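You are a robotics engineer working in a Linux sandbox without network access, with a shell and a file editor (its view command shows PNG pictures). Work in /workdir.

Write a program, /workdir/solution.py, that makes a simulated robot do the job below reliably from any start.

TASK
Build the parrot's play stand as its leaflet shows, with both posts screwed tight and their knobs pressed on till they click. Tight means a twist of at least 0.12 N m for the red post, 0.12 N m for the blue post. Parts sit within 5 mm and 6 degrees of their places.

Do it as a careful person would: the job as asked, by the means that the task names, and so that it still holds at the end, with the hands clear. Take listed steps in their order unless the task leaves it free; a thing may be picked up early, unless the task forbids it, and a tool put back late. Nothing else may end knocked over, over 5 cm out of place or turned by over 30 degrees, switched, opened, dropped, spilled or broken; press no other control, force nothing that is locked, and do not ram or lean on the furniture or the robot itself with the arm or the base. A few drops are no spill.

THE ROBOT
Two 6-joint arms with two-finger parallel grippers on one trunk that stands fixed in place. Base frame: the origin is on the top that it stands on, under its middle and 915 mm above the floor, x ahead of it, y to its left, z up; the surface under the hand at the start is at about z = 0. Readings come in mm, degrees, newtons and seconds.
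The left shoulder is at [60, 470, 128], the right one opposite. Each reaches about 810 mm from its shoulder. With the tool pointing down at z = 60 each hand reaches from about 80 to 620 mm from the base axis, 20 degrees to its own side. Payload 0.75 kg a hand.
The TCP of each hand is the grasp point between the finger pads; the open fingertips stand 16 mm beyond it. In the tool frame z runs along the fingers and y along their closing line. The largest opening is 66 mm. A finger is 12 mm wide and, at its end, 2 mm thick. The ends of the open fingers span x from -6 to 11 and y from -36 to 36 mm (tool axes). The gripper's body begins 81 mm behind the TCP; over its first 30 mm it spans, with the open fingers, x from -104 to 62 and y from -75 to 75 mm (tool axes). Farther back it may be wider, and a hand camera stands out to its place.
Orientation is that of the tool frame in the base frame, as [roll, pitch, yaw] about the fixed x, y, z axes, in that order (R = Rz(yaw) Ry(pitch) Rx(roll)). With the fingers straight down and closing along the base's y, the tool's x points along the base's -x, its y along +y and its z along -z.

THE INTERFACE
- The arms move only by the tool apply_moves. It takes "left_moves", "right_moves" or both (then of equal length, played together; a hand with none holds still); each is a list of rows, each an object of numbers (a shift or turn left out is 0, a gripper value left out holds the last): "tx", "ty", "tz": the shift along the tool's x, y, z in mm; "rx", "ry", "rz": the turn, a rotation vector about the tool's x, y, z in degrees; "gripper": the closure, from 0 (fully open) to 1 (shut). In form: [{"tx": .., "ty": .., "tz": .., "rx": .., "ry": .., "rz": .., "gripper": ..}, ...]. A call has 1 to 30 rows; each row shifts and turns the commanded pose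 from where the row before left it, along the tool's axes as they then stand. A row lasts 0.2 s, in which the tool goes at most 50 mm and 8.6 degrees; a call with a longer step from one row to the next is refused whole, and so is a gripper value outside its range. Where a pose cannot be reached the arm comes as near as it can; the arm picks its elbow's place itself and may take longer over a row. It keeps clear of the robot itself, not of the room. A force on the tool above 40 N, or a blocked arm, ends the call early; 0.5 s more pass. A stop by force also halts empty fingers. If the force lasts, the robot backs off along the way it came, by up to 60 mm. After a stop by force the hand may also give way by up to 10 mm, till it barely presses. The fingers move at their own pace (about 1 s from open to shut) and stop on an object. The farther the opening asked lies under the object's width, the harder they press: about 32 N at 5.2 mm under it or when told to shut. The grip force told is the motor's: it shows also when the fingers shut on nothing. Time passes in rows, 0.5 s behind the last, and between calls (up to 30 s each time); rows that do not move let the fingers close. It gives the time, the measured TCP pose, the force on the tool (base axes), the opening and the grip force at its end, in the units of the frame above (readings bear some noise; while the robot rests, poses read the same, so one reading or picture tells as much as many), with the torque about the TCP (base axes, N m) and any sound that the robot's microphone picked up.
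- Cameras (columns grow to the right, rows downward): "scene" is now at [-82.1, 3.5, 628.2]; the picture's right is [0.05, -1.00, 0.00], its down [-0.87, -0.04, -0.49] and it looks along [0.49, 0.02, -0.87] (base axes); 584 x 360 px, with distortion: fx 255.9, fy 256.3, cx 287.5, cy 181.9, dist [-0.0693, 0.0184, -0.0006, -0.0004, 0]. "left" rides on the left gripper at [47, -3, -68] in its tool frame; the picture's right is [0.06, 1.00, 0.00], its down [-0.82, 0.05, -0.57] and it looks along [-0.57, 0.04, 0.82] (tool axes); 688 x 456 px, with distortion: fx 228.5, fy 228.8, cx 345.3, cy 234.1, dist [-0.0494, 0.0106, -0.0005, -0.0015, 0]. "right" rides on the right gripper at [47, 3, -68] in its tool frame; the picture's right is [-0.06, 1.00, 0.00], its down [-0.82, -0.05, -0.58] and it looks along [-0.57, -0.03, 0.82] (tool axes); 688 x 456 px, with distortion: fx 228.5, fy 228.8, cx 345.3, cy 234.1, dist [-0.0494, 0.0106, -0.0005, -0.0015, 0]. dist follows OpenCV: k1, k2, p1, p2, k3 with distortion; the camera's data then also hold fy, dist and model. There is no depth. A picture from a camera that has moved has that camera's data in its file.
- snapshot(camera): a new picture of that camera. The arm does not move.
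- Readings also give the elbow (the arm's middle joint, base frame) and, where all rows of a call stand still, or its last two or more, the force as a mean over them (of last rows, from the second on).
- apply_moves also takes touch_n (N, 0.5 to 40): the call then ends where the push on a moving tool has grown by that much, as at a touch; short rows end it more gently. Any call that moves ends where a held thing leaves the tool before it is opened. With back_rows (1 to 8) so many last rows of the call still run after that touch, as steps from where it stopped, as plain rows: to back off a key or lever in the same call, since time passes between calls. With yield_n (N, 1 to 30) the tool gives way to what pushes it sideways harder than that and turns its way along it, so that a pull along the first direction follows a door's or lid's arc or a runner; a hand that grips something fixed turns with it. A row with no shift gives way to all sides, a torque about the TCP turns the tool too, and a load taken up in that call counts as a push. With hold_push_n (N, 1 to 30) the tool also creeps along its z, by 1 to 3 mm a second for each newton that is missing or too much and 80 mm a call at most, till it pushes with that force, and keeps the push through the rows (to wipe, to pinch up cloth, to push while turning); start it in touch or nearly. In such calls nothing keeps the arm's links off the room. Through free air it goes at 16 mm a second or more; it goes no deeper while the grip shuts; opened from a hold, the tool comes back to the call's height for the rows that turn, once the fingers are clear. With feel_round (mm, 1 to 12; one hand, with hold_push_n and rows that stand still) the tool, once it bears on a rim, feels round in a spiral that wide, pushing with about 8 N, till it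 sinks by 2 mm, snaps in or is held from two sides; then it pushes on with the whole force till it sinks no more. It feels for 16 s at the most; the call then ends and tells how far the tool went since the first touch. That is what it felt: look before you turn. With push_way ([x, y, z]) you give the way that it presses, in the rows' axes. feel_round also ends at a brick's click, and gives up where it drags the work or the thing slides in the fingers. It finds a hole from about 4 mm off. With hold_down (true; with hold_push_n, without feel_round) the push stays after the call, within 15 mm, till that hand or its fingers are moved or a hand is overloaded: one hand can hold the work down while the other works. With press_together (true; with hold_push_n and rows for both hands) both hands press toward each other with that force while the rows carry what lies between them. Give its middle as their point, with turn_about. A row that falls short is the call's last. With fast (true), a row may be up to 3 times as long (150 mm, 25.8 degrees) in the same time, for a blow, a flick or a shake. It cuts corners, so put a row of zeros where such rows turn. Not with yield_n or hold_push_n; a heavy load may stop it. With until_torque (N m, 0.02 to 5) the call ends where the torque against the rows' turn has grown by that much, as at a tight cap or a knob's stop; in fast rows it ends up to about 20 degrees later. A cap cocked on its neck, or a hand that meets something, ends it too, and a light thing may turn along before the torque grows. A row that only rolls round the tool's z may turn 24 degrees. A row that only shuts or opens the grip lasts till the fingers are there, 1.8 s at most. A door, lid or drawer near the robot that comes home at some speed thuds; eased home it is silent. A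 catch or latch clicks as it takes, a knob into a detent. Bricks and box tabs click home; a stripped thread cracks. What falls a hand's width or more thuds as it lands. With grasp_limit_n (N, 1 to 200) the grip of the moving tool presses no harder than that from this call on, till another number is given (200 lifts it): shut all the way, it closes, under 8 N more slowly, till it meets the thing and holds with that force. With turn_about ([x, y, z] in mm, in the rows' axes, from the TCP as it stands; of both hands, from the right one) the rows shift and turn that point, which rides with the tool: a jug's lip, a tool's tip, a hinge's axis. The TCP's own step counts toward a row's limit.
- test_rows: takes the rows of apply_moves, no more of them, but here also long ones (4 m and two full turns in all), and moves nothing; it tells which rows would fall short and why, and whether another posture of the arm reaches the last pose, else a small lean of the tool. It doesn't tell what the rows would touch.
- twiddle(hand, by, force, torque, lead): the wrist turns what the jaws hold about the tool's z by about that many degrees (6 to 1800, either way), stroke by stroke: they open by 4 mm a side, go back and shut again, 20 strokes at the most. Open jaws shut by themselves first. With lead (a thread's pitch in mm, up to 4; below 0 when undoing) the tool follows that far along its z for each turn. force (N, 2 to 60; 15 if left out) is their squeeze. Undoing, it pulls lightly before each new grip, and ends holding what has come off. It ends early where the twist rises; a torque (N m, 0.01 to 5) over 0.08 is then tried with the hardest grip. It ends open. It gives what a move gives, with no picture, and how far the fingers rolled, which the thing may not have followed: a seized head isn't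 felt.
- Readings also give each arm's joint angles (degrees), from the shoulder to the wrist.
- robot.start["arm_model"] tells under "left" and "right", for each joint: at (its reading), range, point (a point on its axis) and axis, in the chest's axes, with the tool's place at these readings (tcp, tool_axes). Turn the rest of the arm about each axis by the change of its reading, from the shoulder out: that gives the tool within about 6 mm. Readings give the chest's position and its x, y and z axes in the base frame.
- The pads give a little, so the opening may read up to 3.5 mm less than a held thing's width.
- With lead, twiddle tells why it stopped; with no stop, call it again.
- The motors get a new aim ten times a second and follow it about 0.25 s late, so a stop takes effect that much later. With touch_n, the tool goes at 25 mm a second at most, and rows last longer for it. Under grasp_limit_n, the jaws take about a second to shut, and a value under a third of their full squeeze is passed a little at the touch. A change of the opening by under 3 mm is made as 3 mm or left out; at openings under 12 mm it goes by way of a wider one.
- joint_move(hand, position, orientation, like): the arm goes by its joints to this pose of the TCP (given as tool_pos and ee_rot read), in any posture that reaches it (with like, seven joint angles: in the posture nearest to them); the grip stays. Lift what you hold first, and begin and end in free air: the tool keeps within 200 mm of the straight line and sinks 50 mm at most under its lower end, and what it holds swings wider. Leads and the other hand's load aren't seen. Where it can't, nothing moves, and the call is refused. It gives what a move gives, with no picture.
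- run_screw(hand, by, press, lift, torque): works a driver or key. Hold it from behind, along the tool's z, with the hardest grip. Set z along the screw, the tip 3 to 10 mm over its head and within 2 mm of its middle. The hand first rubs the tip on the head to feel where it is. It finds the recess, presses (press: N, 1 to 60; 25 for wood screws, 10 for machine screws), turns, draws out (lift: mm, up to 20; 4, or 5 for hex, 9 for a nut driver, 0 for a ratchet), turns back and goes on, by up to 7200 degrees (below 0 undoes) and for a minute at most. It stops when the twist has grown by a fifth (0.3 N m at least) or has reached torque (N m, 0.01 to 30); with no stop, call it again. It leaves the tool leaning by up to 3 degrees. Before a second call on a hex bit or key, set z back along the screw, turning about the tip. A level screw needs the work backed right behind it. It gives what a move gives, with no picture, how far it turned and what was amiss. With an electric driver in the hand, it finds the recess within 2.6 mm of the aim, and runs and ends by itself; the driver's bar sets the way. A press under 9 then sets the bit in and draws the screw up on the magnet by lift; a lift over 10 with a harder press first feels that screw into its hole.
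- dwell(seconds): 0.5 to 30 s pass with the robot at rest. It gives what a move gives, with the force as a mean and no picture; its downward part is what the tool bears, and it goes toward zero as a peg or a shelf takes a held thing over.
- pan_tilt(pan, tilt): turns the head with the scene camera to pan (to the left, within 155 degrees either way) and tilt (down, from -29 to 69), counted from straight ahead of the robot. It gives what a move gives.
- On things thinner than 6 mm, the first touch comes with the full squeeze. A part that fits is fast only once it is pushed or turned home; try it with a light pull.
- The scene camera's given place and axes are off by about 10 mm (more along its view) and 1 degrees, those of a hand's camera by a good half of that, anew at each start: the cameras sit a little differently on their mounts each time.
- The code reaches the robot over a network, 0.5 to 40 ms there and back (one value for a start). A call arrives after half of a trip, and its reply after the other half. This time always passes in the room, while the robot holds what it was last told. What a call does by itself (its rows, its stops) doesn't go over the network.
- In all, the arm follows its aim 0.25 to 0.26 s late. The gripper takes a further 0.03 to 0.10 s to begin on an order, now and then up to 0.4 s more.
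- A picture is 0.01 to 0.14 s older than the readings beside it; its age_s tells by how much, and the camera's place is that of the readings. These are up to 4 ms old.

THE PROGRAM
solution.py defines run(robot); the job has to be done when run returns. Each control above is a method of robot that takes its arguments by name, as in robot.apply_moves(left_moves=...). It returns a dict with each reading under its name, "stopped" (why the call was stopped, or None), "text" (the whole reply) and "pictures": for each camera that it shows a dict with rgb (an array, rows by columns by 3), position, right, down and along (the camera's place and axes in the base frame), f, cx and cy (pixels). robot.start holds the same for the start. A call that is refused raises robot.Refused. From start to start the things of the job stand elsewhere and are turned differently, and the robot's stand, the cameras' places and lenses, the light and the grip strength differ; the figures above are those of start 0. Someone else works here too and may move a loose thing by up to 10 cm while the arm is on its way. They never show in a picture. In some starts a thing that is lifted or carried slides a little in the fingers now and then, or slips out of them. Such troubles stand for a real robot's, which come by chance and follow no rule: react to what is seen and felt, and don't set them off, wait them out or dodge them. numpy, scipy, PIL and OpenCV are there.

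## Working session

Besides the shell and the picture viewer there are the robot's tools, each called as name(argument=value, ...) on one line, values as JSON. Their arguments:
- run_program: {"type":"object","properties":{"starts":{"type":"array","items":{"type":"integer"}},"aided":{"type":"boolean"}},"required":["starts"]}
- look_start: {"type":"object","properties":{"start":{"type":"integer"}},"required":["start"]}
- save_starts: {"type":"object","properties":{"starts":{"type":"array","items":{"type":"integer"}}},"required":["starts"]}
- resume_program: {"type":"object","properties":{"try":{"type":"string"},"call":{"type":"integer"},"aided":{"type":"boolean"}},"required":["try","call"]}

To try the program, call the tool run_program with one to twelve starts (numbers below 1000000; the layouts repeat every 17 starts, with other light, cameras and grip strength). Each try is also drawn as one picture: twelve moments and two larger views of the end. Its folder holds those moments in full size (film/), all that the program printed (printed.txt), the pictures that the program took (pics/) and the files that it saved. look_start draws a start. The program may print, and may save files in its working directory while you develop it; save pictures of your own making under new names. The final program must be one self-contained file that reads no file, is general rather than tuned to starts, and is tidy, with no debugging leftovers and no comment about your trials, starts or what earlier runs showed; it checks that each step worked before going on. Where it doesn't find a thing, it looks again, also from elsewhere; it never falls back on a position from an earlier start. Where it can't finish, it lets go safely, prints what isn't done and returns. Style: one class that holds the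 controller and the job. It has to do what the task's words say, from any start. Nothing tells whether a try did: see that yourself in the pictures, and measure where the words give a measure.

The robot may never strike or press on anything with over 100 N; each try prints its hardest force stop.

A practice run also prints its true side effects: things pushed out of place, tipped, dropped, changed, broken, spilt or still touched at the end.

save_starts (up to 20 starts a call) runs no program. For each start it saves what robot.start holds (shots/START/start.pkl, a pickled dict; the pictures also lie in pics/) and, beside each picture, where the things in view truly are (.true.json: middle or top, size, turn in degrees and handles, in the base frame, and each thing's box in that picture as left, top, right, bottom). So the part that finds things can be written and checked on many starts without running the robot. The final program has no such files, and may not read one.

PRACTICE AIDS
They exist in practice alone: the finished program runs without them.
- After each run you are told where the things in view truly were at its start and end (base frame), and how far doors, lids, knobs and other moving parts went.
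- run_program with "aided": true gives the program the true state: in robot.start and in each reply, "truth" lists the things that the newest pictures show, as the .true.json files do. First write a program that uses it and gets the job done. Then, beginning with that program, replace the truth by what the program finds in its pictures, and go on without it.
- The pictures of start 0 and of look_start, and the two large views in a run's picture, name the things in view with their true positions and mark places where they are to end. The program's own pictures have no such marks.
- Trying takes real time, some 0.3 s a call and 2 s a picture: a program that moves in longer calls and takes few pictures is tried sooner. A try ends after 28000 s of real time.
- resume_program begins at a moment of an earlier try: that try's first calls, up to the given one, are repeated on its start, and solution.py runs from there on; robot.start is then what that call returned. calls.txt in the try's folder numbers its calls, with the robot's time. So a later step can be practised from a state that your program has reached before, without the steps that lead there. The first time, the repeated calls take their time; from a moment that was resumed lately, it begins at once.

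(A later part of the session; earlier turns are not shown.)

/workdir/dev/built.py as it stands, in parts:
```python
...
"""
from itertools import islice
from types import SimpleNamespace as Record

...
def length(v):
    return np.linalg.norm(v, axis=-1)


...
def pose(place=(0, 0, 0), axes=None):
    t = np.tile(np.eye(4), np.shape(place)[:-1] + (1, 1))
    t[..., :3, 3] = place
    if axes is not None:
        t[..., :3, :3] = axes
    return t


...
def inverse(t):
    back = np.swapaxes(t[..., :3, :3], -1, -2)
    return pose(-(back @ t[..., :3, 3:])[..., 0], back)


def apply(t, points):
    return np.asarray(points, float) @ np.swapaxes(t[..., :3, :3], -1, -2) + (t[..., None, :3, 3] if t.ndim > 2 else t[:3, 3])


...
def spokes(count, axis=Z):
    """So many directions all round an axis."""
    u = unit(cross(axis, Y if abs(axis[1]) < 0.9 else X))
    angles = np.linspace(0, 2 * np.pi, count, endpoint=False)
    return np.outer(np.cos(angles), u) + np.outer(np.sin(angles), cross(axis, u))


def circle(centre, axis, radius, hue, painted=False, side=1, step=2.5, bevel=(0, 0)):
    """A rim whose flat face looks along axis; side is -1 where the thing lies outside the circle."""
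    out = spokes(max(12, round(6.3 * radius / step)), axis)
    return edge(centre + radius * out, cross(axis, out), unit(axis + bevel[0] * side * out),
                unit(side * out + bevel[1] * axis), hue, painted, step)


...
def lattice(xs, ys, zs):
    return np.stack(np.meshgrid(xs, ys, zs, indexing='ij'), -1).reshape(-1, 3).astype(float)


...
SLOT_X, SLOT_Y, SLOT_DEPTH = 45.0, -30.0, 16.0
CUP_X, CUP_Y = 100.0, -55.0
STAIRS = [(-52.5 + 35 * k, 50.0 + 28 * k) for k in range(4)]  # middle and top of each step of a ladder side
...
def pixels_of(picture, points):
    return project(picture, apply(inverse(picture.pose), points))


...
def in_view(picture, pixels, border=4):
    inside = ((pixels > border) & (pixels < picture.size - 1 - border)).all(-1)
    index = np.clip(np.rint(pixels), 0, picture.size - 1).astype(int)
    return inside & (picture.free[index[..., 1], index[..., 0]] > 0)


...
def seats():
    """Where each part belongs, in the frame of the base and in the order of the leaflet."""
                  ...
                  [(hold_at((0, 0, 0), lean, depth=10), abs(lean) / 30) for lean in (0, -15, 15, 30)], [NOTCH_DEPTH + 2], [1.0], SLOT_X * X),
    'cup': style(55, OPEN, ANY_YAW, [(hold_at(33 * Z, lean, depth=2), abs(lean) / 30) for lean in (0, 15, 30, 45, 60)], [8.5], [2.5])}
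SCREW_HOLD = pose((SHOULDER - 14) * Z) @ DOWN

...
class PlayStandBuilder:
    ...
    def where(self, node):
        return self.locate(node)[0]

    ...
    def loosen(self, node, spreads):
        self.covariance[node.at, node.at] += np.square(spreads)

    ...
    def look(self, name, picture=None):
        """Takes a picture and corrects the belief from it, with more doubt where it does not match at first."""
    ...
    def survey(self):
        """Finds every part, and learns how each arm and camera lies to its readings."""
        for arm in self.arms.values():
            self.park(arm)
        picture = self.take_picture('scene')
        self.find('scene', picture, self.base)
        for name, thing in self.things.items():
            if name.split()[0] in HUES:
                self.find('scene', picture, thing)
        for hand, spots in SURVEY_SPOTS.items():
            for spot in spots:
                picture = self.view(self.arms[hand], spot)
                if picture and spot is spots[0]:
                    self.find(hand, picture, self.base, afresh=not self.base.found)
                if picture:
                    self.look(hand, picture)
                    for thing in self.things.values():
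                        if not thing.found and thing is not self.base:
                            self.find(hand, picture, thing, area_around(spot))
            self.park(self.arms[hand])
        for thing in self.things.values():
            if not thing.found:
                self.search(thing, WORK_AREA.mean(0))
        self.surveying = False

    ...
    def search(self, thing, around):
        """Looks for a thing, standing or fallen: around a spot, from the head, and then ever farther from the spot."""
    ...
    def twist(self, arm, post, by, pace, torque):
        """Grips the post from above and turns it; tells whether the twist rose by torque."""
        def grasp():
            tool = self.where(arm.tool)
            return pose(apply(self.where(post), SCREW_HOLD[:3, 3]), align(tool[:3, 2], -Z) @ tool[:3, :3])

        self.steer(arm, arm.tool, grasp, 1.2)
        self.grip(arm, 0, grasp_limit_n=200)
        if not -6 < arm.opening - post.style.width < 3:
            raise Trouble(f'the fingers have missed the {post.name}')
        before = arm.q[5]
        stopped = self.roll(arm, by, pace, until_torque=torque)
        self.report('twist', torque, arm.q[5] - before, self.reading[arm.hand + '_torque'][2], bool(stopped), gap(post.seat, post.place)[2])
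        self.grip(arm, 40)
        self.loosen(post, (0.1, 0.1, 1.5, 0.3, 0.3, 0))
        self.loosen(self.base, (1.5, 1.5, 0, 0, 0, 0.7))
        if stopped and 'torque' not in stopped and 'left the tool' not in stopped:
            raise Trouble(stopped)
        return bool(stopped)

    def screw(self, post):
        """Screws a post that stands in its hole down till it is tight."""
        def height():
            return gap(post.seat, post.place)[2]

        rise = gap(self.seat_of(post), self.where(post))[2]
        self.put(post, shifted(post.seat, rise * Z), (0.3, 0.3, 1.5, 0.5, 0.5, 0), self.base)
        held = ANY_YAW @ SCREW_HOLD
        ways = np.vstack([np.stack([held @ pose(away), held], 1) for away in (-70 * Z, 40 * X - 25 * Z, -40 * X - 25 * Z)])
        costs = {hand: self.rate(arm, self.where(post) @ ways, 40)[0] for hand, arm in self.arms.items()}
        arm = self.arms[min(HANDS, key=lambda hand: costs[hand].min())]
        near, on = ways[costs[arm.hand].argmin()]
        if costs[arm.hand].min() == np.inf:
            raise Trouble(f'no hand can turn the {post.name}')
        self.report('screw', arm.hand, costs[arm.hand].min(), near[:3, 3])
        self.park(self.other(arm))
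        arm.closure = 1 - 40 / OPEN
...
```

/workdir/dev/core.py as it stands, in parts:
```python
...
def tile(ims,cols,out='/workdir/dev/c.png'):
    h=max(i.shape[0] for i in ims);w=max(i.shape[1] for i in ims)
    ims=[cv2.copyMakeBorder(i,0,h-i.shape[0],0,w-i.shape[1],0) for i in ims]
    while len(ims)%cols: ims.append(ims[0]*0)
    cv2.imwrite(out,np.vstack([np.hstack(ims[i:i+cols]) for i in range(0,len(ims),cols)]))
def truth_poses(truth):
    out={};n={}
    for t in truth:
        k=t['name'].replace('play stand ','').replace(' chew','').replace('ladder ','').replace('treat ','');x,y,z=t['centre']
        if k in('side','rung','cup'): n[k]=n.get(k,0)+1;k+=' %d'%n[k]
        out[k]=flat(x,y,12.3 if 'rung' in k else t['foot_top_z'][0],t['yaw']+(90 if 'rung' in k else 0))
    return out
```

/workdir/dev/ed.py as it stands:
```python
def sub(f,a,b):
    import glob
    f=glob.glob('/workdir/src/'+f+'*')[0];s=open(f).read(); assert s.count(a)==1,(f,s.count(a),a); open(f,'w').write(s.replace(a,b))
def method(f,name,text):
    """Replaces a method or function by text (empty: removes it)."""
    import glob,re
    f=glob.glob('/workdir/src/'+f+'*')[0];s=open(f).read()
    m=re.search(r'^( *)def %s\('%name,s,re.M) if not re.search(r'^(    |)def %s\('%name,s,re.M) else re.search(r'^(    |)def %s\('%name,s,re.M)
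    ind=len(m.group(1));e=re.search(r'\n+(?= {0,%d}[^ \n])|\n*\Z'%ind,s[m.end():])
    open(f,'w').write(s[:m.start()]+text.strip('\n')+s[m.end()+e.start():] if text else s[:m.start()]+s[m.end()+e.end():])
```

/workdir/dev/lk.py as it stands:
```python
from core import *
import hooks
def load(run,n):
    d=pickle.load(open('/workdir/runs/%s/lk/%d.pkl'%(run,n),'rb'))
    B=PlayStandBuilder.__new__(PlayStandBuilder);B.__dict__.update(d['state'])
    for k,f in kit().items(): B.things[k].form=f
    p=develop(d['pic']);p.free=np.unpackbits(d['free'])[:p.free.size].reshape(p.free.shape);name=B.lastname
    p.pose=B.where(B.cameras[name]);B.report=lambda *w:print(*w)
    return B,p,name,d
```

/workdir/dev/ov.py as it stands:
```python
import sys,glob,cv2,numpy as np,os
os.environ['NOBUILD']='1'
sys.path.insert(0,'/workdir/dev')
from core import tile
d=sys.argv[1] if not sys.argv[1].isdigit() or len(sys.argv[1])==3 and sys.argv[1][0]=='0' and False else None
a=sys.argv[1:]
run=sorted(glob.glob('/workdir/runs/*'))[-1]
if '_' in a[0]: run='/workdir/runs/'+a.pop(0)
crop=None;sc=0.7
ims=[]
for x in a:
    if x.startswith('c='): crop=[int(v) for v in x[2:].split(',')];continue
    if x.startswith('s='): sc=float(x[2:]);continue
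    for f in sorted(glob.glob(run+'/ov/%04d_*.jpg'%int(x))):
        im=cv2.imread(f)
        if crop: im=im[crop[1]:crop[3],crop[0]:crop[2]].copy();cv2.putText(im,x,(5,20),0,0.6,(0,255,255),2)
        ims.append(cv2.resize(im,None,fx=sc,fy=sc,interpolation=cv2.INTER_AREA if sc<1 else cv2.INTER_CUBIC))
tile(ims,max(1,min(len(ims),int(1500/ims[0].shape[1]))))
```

```bash
cd /workdir; grep -n "cup" runs/043_start21/out.txt | tail -8 | cut -c1-150; awk '/way cup 1/{f=1} f' runs/043_start21/out.txt | grep -vE "miss" | cut -c1-150 | head -60; for s in 6 20 23 25 27 28; do awk '/way cup 1/{f=1} f' runs/043_start$s/out.txt | grep -E "left at|TROUBLE|inspect" | cut -c1-330; done
```

```text
827: 786   927 CHECKPOINT DONE cup 1 real 1530
841: 798   945    TRUTH treat cup [189. 202.  23.] -88.0 2
842: 798   946 gripped cup 2 54.3 33.0
853: 810   959 way cup 2 1.37 right [ 2.5  0.  35. ]
861: 819   978 gripped cup 2 52.4 33.4
877: 834   996    TRUTH treat cup [ 300. -181.   48.] -28.0 12
880: 836   999 CHECKPOINT DONE cup 2 real 1639
883: 842  1014 inspect {'base': 0.77, 'red post': 0.93, 'blue post': 0.97, 'red knob': 0.96, 'yellow ring': 0.91, 'green ring': 0.88, 'perch': 0.95, '
 758   889 way cup 1 1.33 right [ 2.5  0.  35. ]
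 762   903   look right [-0.77 -3.7   0.29  0.27  0.03 -0.17] bb:98/105 gr:93/44
 762   903 at hand 0.94 69.0
 764   905   look right [-0.2  -0.07 -0.13  0.07  0.01 -0.02] bb:93/98 gr:97/41
 766   906   look right [-0.14 -0.12 -0.14 -0.05  0.02 -0.03] bb:86/59
 768   908   look right [ 0.05 -0.05 -0.24 -0.05  0.04 -0.01] bb:88/63
 770   909   look right [ 0.05 -0.22 -0.19 -0.06 -0.01  0.01] bb:89/58
 771   911 gripped cup 1 52.6 33.2
 773   912   look right [-0.16 -0.12  0.83  0.13 -0.03 -0.  ] bb:90/100 gr:96/33 c1:86/50
 773   912 in hand [ 0.39 -0.51  0.3   1.93 -1.04 -0.04]
 776   920   look right [-1.02 -1.29 -0.49 -0.04 -0.1  -0.01] bb:87/118 yr:54/50 s1:57/76 s2:85/76 r1:71/55 r2:96/75 r3:93/70 c1:72/48
 776   920 slid [-2.57 -0.18 -1.08 -0.14 -2.46 -0.21] 0.73 48.0
 776   920 CHECKPOINT hover real 1516
 777   920   look right [-0.05 -0.03 -0.04 -0.   -0.02  0.  ] bb:89/118 yr:57/50 s1:63/76 s2:86/76 r1:70/55 r2:95/75 r3:96/70 c1:75/49
 777   920   aim [-0.79 -2.77 -0.79 -2.77  1.04 -1.75 16.55] 2.88
 779   922   look right [-0.19  0.21  0.44  0.06 -0.01 -0.02] bb:89/121 yr:50/44 s1:67/65 s2:84/54 r1:75/59 r2:93/75 r3:76/61 c1:77/49
 779   922   aim [-1.19 -0.91 -1.19 -0.91  0.1   0.21  5.12] 1.5
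 781   924   look right [-0.05  0.06 -0.    0.01 -0.01 -0.01] bb:89/123 yr:33/39 s1:63/65 s2:82/45 r1:79/60 r2:93/74 r3:50/39 c1:81/49
 781   924 rim [-1.83 -0.88 -1.83 -0.88 -1.09  1.12 -2.47] -2.47
 783   925   look right [-0.18 -0.07 -0.11 -0.02 -0.03  0.  ] bb:85/128 yr:44/36 s1:49/65 s2:85/37 r1:74/56 r2:91/70 r3:49/24 c1:91/48
 783   925 rim [-1.9   0.07 -1.9   0.07  0.07  0.85 -3.97] -3.97
 786   927   look right [ 0.11 -0.36 -0.01  0.01  0.02  0.04] bb:88/186 yr:45/46 s1:62/85 s2:91/94 r1:68/78 r2:92/77 r3:94/72 r4:30/29 c1:82/69
 786   927 left at [-2.69  0.47 -2.07  1.22  0.42  0.34] 0.83 69.0
 786   927 CHECKPOINT DONE cup 1 real 1530
 787   927   look scene [-0.03 -0.23  0.07  0.    0.01 -0.  ] bb:73/202 rk:97/28 bk:100/22 yr:72/34 pp:72/97 s1:71/33 s2:95/33 r2:73/23 r3:73/42 r4:89
 787   927 scene bb:73/202 rp:71/19 bp:67/15 rk:97/28 bk:100/22 yr:72/34 gr:70/16 pp:72/97 s1:71/33 s2:95/33 r1:0/1 r2:73/23 r3:73/42 r4:89/46 c1:84/2
 789   932   look scene [ 0.04 -0.01  0.06  0.    0.01 -0.  ] bb:78/253 rk:97/28 bk:100/22 yr:69/34 pp:75/97 s1:81/58 s2:94/62 r1:53/40 r2:84/41 r3:83
 789   932 hand over 1.77 [164.  28.   0.] left
 791   940   look left [-1.18 -0.71 -1.45 -0.11  0.18 -0.05] bb:71/117 bp:96/29 gr:67/32 s2:90/36 r1:16/37
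 791   940 at hand 0.86 69.0
 793   942   look left [-0.01 -0.5  -0.17 -0.14  0.01  0.04] bb:70/114 bp:93/30 gr:67/32 s2:87/36 r1:15/36
 795   943   look left [-0.24  0.13 -0.37 -0.06  0.06  0.06] bb:70/104 gr:59/32
 797   945   look left [-0.21  0.02 -0.2   0.04  0.03 -0.08] bb:73/107 gr:56/32
 798   945    TRUTH treat cup [189. 202.  23.] -88.0 2
 798   946 gripped cup 2 54.3 33.0
 800   948   look left [ 0.14 -0.22 -0.12 -0.05  0.    0.09] bb:76/99 bp:92/27 gr:67/32 s2:92/36 c2:84/51
 800   948 in hand [ 0.68  2.61 -1.2   1.15  1.01  0.21]
 802   953   look left [ 0.59  2.56  0.39  0.04 -0.04  0.09] bb:95/60 c2:86/50
 802   953 slid [ 0.03  0.05 -0.5   0.33 -1.36  0.06] 0.86 50.0
 803   953   look left [ 0.17  0.   -0.11 -0.01  0.03  0.01] bb:86/60 c2:86/50
 805   955   look left [ 0.17  0.15 -0.24 -0.   -0.    0.01] bb:90/55 c2:84/50
 809   959   look left [ 0.79 -0.01 -1.44  0.17  0.02  0.15] bb:94/89
 810   959   look left [ 0.09 -0.11  0.08  0.04  0.07  0.01] bb:95/89
 810   959 way cup 2 1.37 right [ 2.5  0.  35. ]
 814   973   look right [-1.98 -3.09 -0.11  0.    0.1   0.02] bb:89/106 gr:86/44
 814   973 at hand 0.83 69.0
 816   975   look right [-0.07  0.12  0.2   0.07 -0.05 -0.03] bb:92/93 gr:90/43
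 818   977   look right [ 0.31 -0.71 -0.32  0.04  0.06 -0.01] bb:93/61
 819   978 gripped cup 2 52.4 33.4
 821   980   look right [-0.32 -0.35 -0.18  0.02 -0.02  0.  ] bb:91/90 gr:94/35 c2:80/50
 821   980 in hand [-1.13 -0.22  0.04  1.42 -1.15 -0.05]
 824   988   look right [-0.91 -1.21 -0.05  0.14  0.08  0.12] bb:93/76 bp:96/28 gr:89/69 s2:91/87 r1:42/28 r2:42/21 c2:85/48
 824   988 slid [ 0.22  0.08 -0.03 -0.62  0.8   0.02] 0.85 48.0
 824   988 CHECKPOINT hover real 1611
 825   988   look right [ 0.03 -0.06 -0.03  0.02  0.02  0.  ] bb:93/76 bp:96/28 gr:91/69 s2:91/87 r1:39/28 r2:42/21 c2:78/47
 825   988   aim [-4.38 -3.02 -4.38 -3.02  1.11  1.57 13.6 ] 5.32
 827   990   look right [ 0.16 -0.33  0.3   0.03  0.01 -0.02] bb:95/72 bp:100/21 gr:80/56 s2:84/77 r1:46/24 r2:15/25 c2:72/47
 827   990   aim [-1.66 -0.71 -1.66 -0.71  0.    0.12  4.58] 1.81
 829   991   look right [-0.14  0.   -0.02 -0.02  0.    0.02] bb:96/64 gr:81/54 s2:94/71 r1:46/25 r2:23/20 c2:76/47
 829   991 rim [-0.86 -0.18 -0.86 -0.18 -0.31  0.98 -1.98] -1.98
 670   830 left at [-0.18  0.19 -0.95  0.39  0.69 -0.1 ] 0.81 69.0
 714   886 left at [-0.19 -0.53 -1.   -0.25  0.68 -0.1 ] 0.86 69.0
 720   902 inspect {'base': 0.85, 'red post': 0.92, 'blue post': 1.0, 'blue knob': 1.0, 'yellow ring': 0.83, 'perch': 0.94, 'side 1': 0.68, 'side 2': 0.66, 'rung 1': 0.96, 'rung 2': 0.88, 'rung 3': 1.0, 'rung 4': 0.86, 'cup 1': 1.0, 'cup 2': 0.88, 'red knob': 0.98, 'green ring': 0.7}
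 624   815 left at [ 1.5   0.01 -1.31 -0.58 -0.19  0.08] 0.78 69.0
 649   850 left at [ 0.38 -1.16 -0.07  0.3  -0.9  -0.1 ] 0.96 69.0
 655   866 inspect {'base': 0.91, 'red post': 0.82, 'blue post': 0.98, 'red knob': 1.0, 'blue knob': 1.0, 'yellow ring': 0.84, 'perch': 0.84, 'side 1': 0.88, 'side 2': 0.7, 'rung 1': 0.92, 'rung 2': 0.93, 'rung 3': 0.96, 'rung 4': 0.86, 'cup 1': 0.75, 'cup 2': 0.9, 'green ring': 0.88}
 594   777 TROUBLE the cup 1 is not where it was
 623   810 left at [-0.59  0.12 -1.04 -0.27  1.    0.13] 0.8 69.0
 649   851 TROUBLE the cup 2 does not go all the way down
 665   873 left at [ 0.04 -3.54  0.04  0.18 -0.02  0.16] 0.87 69.0
 671   885 inspect {'base': 0.86, 'red post': 0.89, 'blue post': 0.98, 'red knob': 0.96, 'blue knob': 1.0, 'yellow ring': 0.94, 'perch': 0.9, 'side 1': 0.54, 'side 2': 0.62, 'rung 1': 0.93, 'rung 2': 0.91, 'rung 3': 1.0, 'rung 4': 0.64, 'cup 1': 0.93, 'cup 2': 0.83, 'green ring': 0.74}
 661   837 left at [-1.17  0.79 -1.12  0.19  0.28 -0.35] 0.72 69.0
 707   898 left at [ 0.23 -0.36 -1.1   0.12 -0.11 -0.1 ] 0.83 69.0
 713   914 inspect {'base': 0.89, 'red post': 0.88, 'blue post': 0.97, 'red knob': 0.98, 'blue knob': 1.0, 'yellow ring': 0.84, 'perch': 0.93, 'side 1': 0.64, 'side 2': 0.88, 'rung 1': 0.96, 'rung 2': 0.85, 'rung 3': 1.0, 'rung 4': 0.84, 'cup 1': 0.94, 'cup 2': 0.92, 'green ring': 0.53}
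 655   869 left at [-0.05  0.51 -0.79 -0.58  0.55 -0.33] 0.78 69.0
 697   927 left at [-0.33 -0.55 -1.17  0.08  1.17 -0.03] 0.81 69.0
 703   942 inspect {'base': 0.85, 'red post': 0.83, 'blue post': 0.95, 'red knob': 1.0, 'blue knob': 1.0, 'yellow ring': 0.72, 'perch': 0.81, 'side 1': 0.74, 'side 2': 0.69, 'rung 1': 0.9, 'rung 2': 0.92, 'rung 3': 0.99, 'rung 4': 0.88, 'cup 1': 0.8, 'cup 2': 0.93, 'green ring': 0.83}
 614   791 left at [ 0.26  0.89 -0.42  0.61  0.89  0.14] 0.9 69.0
 662   852 left at [-0.32 -0.42 -1.23  0.58 -0.05 -0.04] 0.7 69.0
 668   868 inspect {'base': 0.84, 'red post': 0.92, 'blue post': 0.96, 'red knob': 1.0, 'blue knob': 1.0, 'yellow ring': 0.7, 'green ring': 0.84, 'perch': 0.88, 'side 1': 0.82, 'side 2': 0.78, 'rung 1': 0.94, 'rung 2': 0.95, 'rung 3': 0.99, 'rung 4': 0.86, 'cup 1': 0.87, 'cup 2': 0.89}
```

```bash
cd /workdir; awk '$1>=829 && $1<=843' runs/043_start21/out.txt | cut -c1-250; awk '$1>=636 && $1<=666' runs/043_start23/out.txt | cut -c1-150;  python3 dev/ov.py 043_start21 s=0.7 827 831 833 836
```

```text
 829   991   look right [-0.14  0.   -0.02 -0.02  0.    0.02] bb:96/64 gr:81/54 s2:94/71 r1:46/25 r2:23/20 c2:76/47
 829   991 rim [-0.86 -0.18 -0.86 -0.18 -0.31  0.98 -1.98] -1.98
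 831   995   look right [ 0.05  0.08 -0.39 -0.04  0.02 -0.01] bb:96/63 gr:79/54 s2:86/68 r1:40/21 c2:70/47
 831   995 rim [ 0.29 -0.27  0.29 -0.27 -0.29  1.9  -3.9 ] -3.9
 833   996   look right [ 0.02 -0.06 -0.07 -0.04  0.01  0.01] bb:98/64 gr:77/58 s2:85/54 c2:68/48
 833   996 rim [ 2.73  0.38  2.73  0.38  0.34  0.54 -0.97] -0.97
 834   996    TRUTH treat cup [ 300. -181.   48.] -28.0 12
 836   999   look right [-0.15  0.25  0.18  0.05 -0.05  0.12] bb:90/84 bp:100/36 gr:94/70 s2:93/98 r1:39/27 r2:46/27 r3:73/20 c2:55/69
 836   999 left at [ 2.01  0.58  2.05 -0.46 -0.53 -0.32] 0.55 69.0
 836   999 CHECKPOINT DONE cup 2 real 1639
 839  1006   look left [-1.66 -2.06 -0.36 -0.03  0.15 -0.15] bb:71/201 rp:93/44 bp:96/49 rk:95/46 yr:91/49 gr:87/39 pp:91/146 s1:72/48 s2:77/51 r1:81/22 r2:53/24 r3:25/28
 842  1014   look right [ 0.19 -0.36  0.16  0.03  0.01  0.02] bb:76/231 rp:85/32 bp:91/38 bk:100/26 yr:55/38 gr:74/22 pp:95/106 s1:83/62 s2:88/63 r1:87/64 r2:88/64 r3:41/65 r4:70/65 c1:90/52 c2:72/41
 842  1014 inspect {'base': 0.77, 'red post': 0.93, 'blue post': 0.97, 'red knob': 0.96, 'yellow ring': 0.91, 'green ring': 0.88, 'perch': 0.95, 'side 1': 0.83, 'side 2': 0.89, 'rung 1': 0.87, 'rung 2': 0.88, 'rung 3': 0.42, 'cup 2': 0.73, 'blue knob
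 843  1017 END real 1655
 638   837   look right [ 0.36 -0.54 -0.51  0.26 -0.12 -0.08] bb:100/82 s1:80/27 s2:78/52 c2:85/40
 638   837 slid [ 0.19 -0.62 -0.3   0.32  0.18 -0.37] 0.85 40.0
 638   837 CHECKPOINT hover real 1355
 639   837   look right [-0.01 -0.06 -0.12  0.02  0.01 -0.01] bb:100/82 s1:81/27 s2:73/52 c2:87/39
 639   837   aim [-0.61 -2.71 -0.61 -2.71  0.07 -0.49 14.37] 2.78
 641   839   look right [-0.33 -0.02 -0.5  -0.04  0.08  0.02] bb:97/81 s1:93/34 s2:83/54 r2:83/21 c2:89/39
 641   839   aim [ 2.04  0.1   2.04  0.1  -0.61  0.97  4.42] 2.05
 643   840   look right [ 0.03  0.18  0.42 -0.02 -0.04  0.01] bb:98/76 s1:80/32 s2:81/57 c2:64/39
 643   840 rim [-1.26  2.15 -1.26  2.15  0.41  2.14 -0.43] -0.43
 645   844   look right [-0.01 -0.02  0.06  0.07 -0.   -0.  ] bb:97/80 s1:74/23 s2:86/57 c2:80/40
 645   844 rim [-0.08  2.34 -0.08  2.34  3.8   1.38 -1.35] -1.35
 647   848   look right [-0.06 -0.15 -0.23 -0.06  0.03 -0.02] bb:95/85 s2:88/56 c2:92/38
 647   848 rim [-0.29  2.51 -0.29  2.51 11.17  2.11 -3.34] -3.34
 649   851   look right [-0.    0.01 -0.11  0.03  0.03  0.03] bb:92/76 s1:85/29 s2:67/66 r2:78/23 c2:90/40
 649   851 rim [0.9  2.22 0.9  2.22 9.56 3.99 2.64] 2.64
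 649   851 TROUBLE the cup 2 does not go all the way down
 649   851 CHECKPOINT trouble real 1393
 653   862   look left [-0.14  0.05  0.52 -0.01 -0.08 -0.01] bb:87/268 rp:87/58 bp:91/41 bk:97/21 yr:83/49 pp:83/105 s1:52/103 s2:67/76 r1:89/55 r2:91
 655   866   look right [ 0.11 -0.05 -0.32  0.09  0.07  0.01] bb:97/108 rp:98/32 gr:67/31 s1:84/46 s2:83/103 r2:94/37 r3:91/63 r4:79/59 c2:97/39
 655   866 slid [ 0.06  0.69 -0.66 -0.64  0.9   0.45] 0.97 39.0
 655   866 CHECKPOINT hover real 1417
 656   866   look right [-0.01 -0.03 -0.06  0.02 -0.01  0.  ] bb:98/108 rp:97/32 gr:67/30 s1:84/46 s2:85/103 r2:91/37 r3:88/63 r4:82/59 c2:97/39
 656   866   aim [-3.18 -3.03 -3.18 -3.03 -0.75  1.64 15.23] 4.39
 658   867   look right [ 0.03  0.15  0.27  0.01 -0.04  0.06] bb:93/102 gr:63/27 s1:88/40 s2:88/103 r2:97/35 r3:93/52 r4:72/59 c2:97/39
 658   867   aim [-1.78 -0.69 -1.78 -0.69 -0.03  0.22  3.77] 1.91
 660   869   look right [ 0.04 -0.01 -0.21  0.02 -0.01 -0.01] bb:90/97 gr:66/20 s1:91/38 s2:86/90 r2:97/37 r3:96/49 r4:68/54 c2:94/39
 660   869 rim [-1.39 -1.22 -1.39 -1.22 -1.34  0.62 -4.53] -4.53
 662   870   look right [-0.08 -0.16 -0.23 -0.03  0.02  0.01] bb:90/97 s1:92/34 s2:90/91 r2:88/37 r3:89/46 r4:67/51 c2:94/38
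 662   870 rim [-0.57 -1.7  -0.57 -1.7  -0.62  0.35 -3.33] -3.33
 665   873   look right [-0.27  0.16  0.06  0.08  0.04  0.07] bb:94/132 rp:72/40 gr:81/22 pp:86/30 s1:68/60 s2:87/127 r2:98/53 r3:95/59 r4:90/54 c2:86
 665   873 left at [ 0.04 -3.54  0.04  0.18 -0.02  0.16] 0.87 69.0
 665   873 CHECKPOINT DONE cup 2 real 1432
```

View /workdir/dev/c.png

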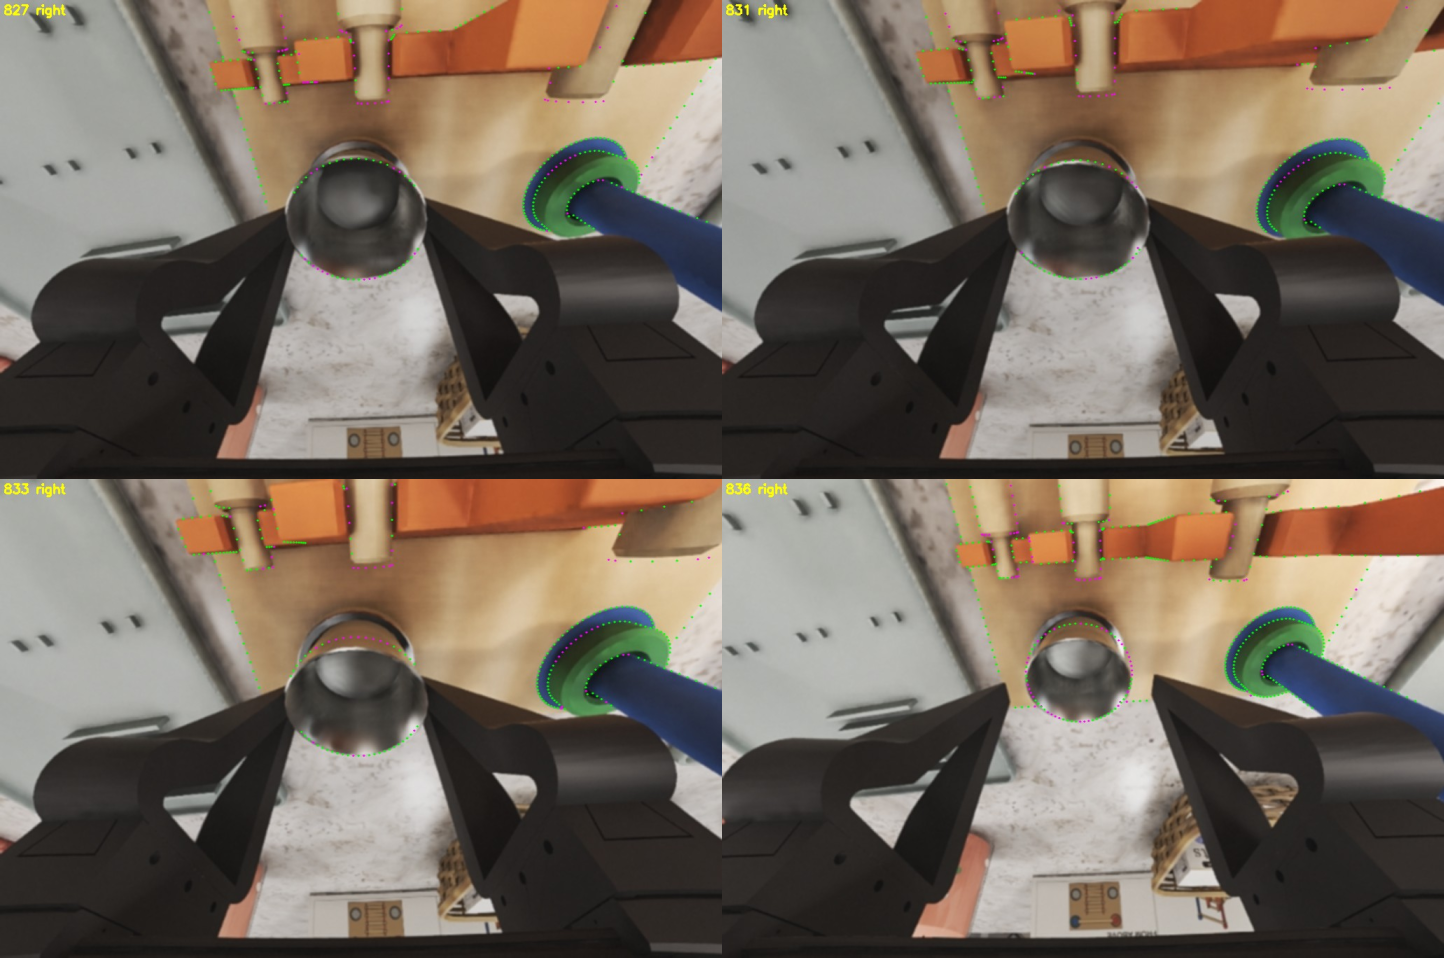

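```bash
cd /workdir/dev; cat > /tmp/t6.py <<'E'
import sys;sys.path.insert(0,'/workdir/dev')
from lk import *
import re
ims=[]
for run in('043_start21','043_start23','043_start6','043_start20','043_start27','043_start28'):
    L=open('/workdir/runs/%s/out.txt'%run).read().split('\n')
    k=[i for i,l in enumerate(L) if 'gripped cup 1' in l][-1]
    n0=[int(l.split()[0]) for l in L[:k] if 'at hand' in l][-1]
    n1=[int(l.split()[0]) for l in L[:k] if 'look' in l][-1]
    n2=[int(l.split()[0]) for l in L[k:] if 'slid' in l][0]
    for n in(n0,n1,n2):
        B,p,name,d=load(run,n);B.look(name,p);t=B.things['cup 1'];P=B.where(t)
        c=pixels_of(p,apply(P,20*Z)).astype(int);S=2.2
        im=cv2.resize(np.clip(p.rgb,0,255).astype(np.uint8)[:,:,::-1],None,fx=S,fy=S,interpolation=cv2.INTER_CUBIC)
        for r,z,col in((27.5,35,(0,255,0)),(20,1,(0,255,255))):
            for q in pixels_of(p,apply(P,r*spokes(24)+z*Z)): cv2.circle(im,tuple(np.rint((q+.5)*S-.5).astype(int)),1,col,-1)
        x,y=(c*S).astype(int);ims.append(im[max(y-130,0):y+170,max(x-125,0):x+125])
tile(ims,6)
E
python3 /tmp/t6.py
```

```text
(no output)
```

View /workdir/dev/c.png

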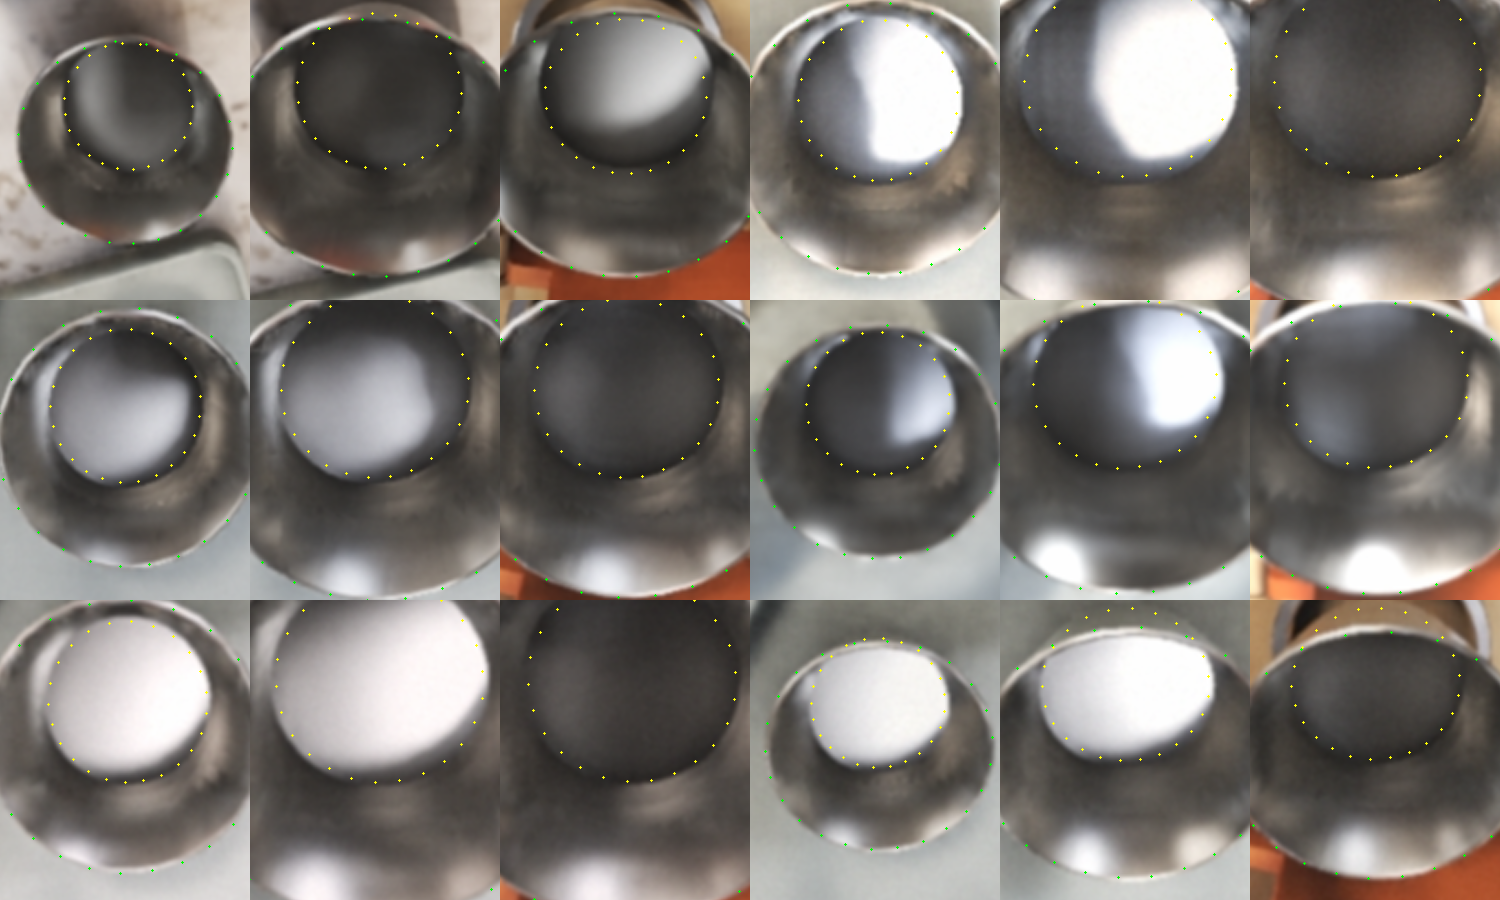

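```bash
cd /workdir/dev; cat > /tmp/t7.py <<'E'
import sys;sys.path.insert(0,'/workdir/dev')
from lk import *
import re
ims=[]
for run,ns in(('043_start21',(14,12,7)),('043_start23',(14,12,7)),('043_start6',(14,12,7))):
    for n in ns:
        try: B,p,name,d=load(run,n)
        except: continue
        B.look(name,p);P=B.where(B.base)
        for sg in BOTH:
            C=P@pose((sg*CUP_X,CUP_Y,BASE_TOP))
            px=pixels_of(p,C[:3,3])
            if not in_view(p,px,40) or length(C[:3,3]-p.pose[:3,3])>420: continue
            xs=np.arange(-40,40.01,0.25)
            px=pixels_of(p,apply(C,lattice(xs,xs,[8.5]))).reshape(len(xs),len(xs),2)
            im=np.clip(cv2.remap(p.rgb,*px.astype(np.float32).transpose(2,0,1),cv2.INTER_CUBIC),0,255).astype(np.uint8)[:,:,::-1].copy()
            for r in(24,29):
                for q in r*spokes(24): cv2.circle(im,(int(round(q[1]*4+160)),int(round(q[0]*4+160))),1,(0,255,255),-1)
            ims.append(im)
tile(ims[:8],4)
import glob
for run in('043_start21','043_start23','043_start6','043_start20','043_start27','043_start28','043_start25'):
    n=max(int(f.split('/')[-1][:-4]) for f in glob.glob('/workdir/runs/%s/lk/*.pkl'%run))
    B,p,name,d=load(run,n);T=truth_poses(d['truth'])
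    print(run,[(inverse(T['base'])@T[k])[:3,3].round(1) for k in T if 'cup' in k],[t['size'] for t in d['truth'] if 'cup' in t['name']][:1])
E
python3 /tmp/t7.py
```

```text
043_start21 [array([-103.,  -55.,   26.]), array([102., -54.,  23.])] [[56.0, 56.0, 35.0]]
043_start23 [array([-101.,  -55.,   26.]), array([102., -54.,  26.])] [[56.0, 56.0, 35.0]]
043_start6 [array([101., -55.,  26.]), array([-100.,  -55.,   26.])] [[56.0, 56.0, 35.0]]
043_start20 [array([-101. ,  -54.2,   26. ]), array([101.1, -54.8,  26. ])] [[56.0, 56.0, 35.0]]
043_start27 [array([102., -54.,  26.]), array([-100.,  -55.,   26.])] [[56.0, 56.0, 35.0]]
043_start28 [array([101. , -56.8,  26. ]), array([-101. ,  -54.2,   26. ])] [[56.0, 56.0, 35.0]]
043_start25 [array([101. , -54.5,  26. ]), array([-100.1,  -56.5,   26. ])] [[56.0, 56.0, 35.0]]
```

View /workdir/dev/c.png

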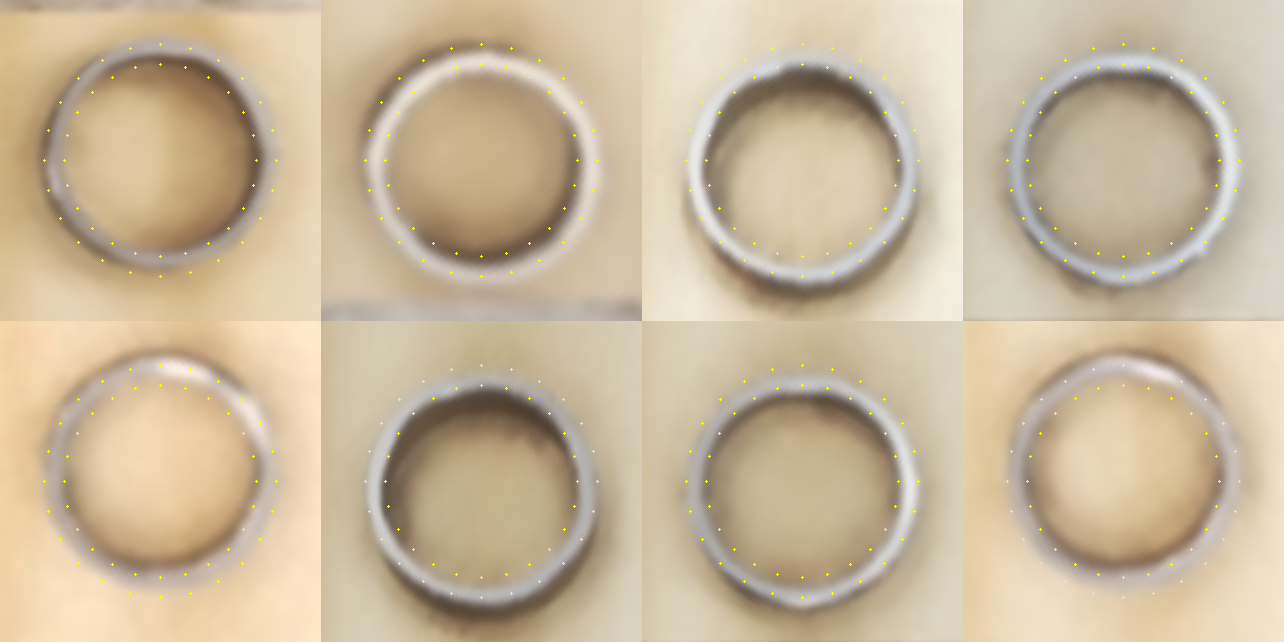

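```bash
cd /workdir/dev; cat > /tmp/e2.py <<'E'
import sys;sys.path.insert(0,'/workdir/dev')
from ed import *
sub('c',"CUP_X, CUP_Y = 100.0, -55.0","CUP_X, CUP_Y = 102.4, -54.9")
sub('e',"[8.5], [2.5])","[8.5], [1.0])")
sub('e',"SCREW_HOLD = pose((SHOULDER - 14) * Z) @ DOWN","SCREW_HOLD = pose((SHOULDER - 32) * Z) @ DOWN")
sub('j',"for away in (-70 * Z, 40 * X - 25 * Z, -40 * X - 25 * Z)","for away in (-88 * Z, 40 * X - 25 * Z, -40 * X - 25 * Z)")
sub('j',"""        return bool(stopped)
""","""        return bool(stopped) and 'torque' in stopped
""")
sub('h',"""        for thing in self.things.values():
            if not thing.found:
                self.search(thing, WORK_AREA.mean(0))
        self.surveying = False
""","""        for thing in self.things.values():
            if not thing.found:
                with suppress(Trouble):
                    self.search(thing, WORK_AREA.mean(0))
        self.surveying = False
""")
sub('a',"from itertools import islice\n","from contextlib import suppress\nfrom itertools import islice\n")
E
python3 /tmp/e2.py; cat > /tmp/t8.py <<'E'
import sys;sys.path.insert(0,'/workdir/dev')
from lk import *
for run,n,k in(('043_start21',836,'cup 2'),('043_start21',786,'cup 1'),('043_start23',665,'cup 2'),('043_start28',662,'cup 2')):
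  for sp in(0,3,6):
    B,p,name,d=load(run,n);t=B.things[k];t.seat=seats()[k]
    B.look(name,p);B.loosen(t,(sp/2,sp/2,sp/2,sp,sp,0));B.look(name,p);print(run,sp,gap(t.seat,t.place),t.share)
E
python3 /tmp/t8.py
```

```text
043_start21 0 [-0.24  0.5   2.05 -0.36 -0.78 -0.32] 0.5652173913043478
043_start21 3 [-0.27  0.09  2.34 -1.62 -1.24 -0.3 ] 0.5507246376811594
043_start21 6 [-0.03 -0.67  2.32 -3.2  -1.26 -0.39] 0.6521739130434783
043_start21 0 [-0.2   0.62 -2.28  1.79  0.14 15.33] 0.8115942028985508
043_start21 3 [-0.07  1.3  -2.44  3.2  -0.36 15.32] 0.855072463768116
043_start21 6 [ 0.3   1.89 -2.53  4.26 -1.09 15.29] 0.855072463768116
043_start23 0 [  1.23  -0.02   0.14   0.24   0.02 150.16] 0.8840579710144928
043_start23 3 [  1.33  -0.04   0.24   0.22  -0.05 150.15] 0.855072463768116
043_start23 6 [  1.37  -0.04   0.27   0.19  -0.09 150.15] 0.8405797101449275
043_start28 0 [ -2.06  -0.35  -1.27   1.04  -0.15 164.96] 0.7246376811594203
043_start28 3 [ -2.29  -0.15  -1.42   1.66  -0.7  164.96] 0.7246376811594203
043_start28 6 [ -3.67  -1.22  -2.73   4.46   1.81 164.94] 0.7391304347826086
```

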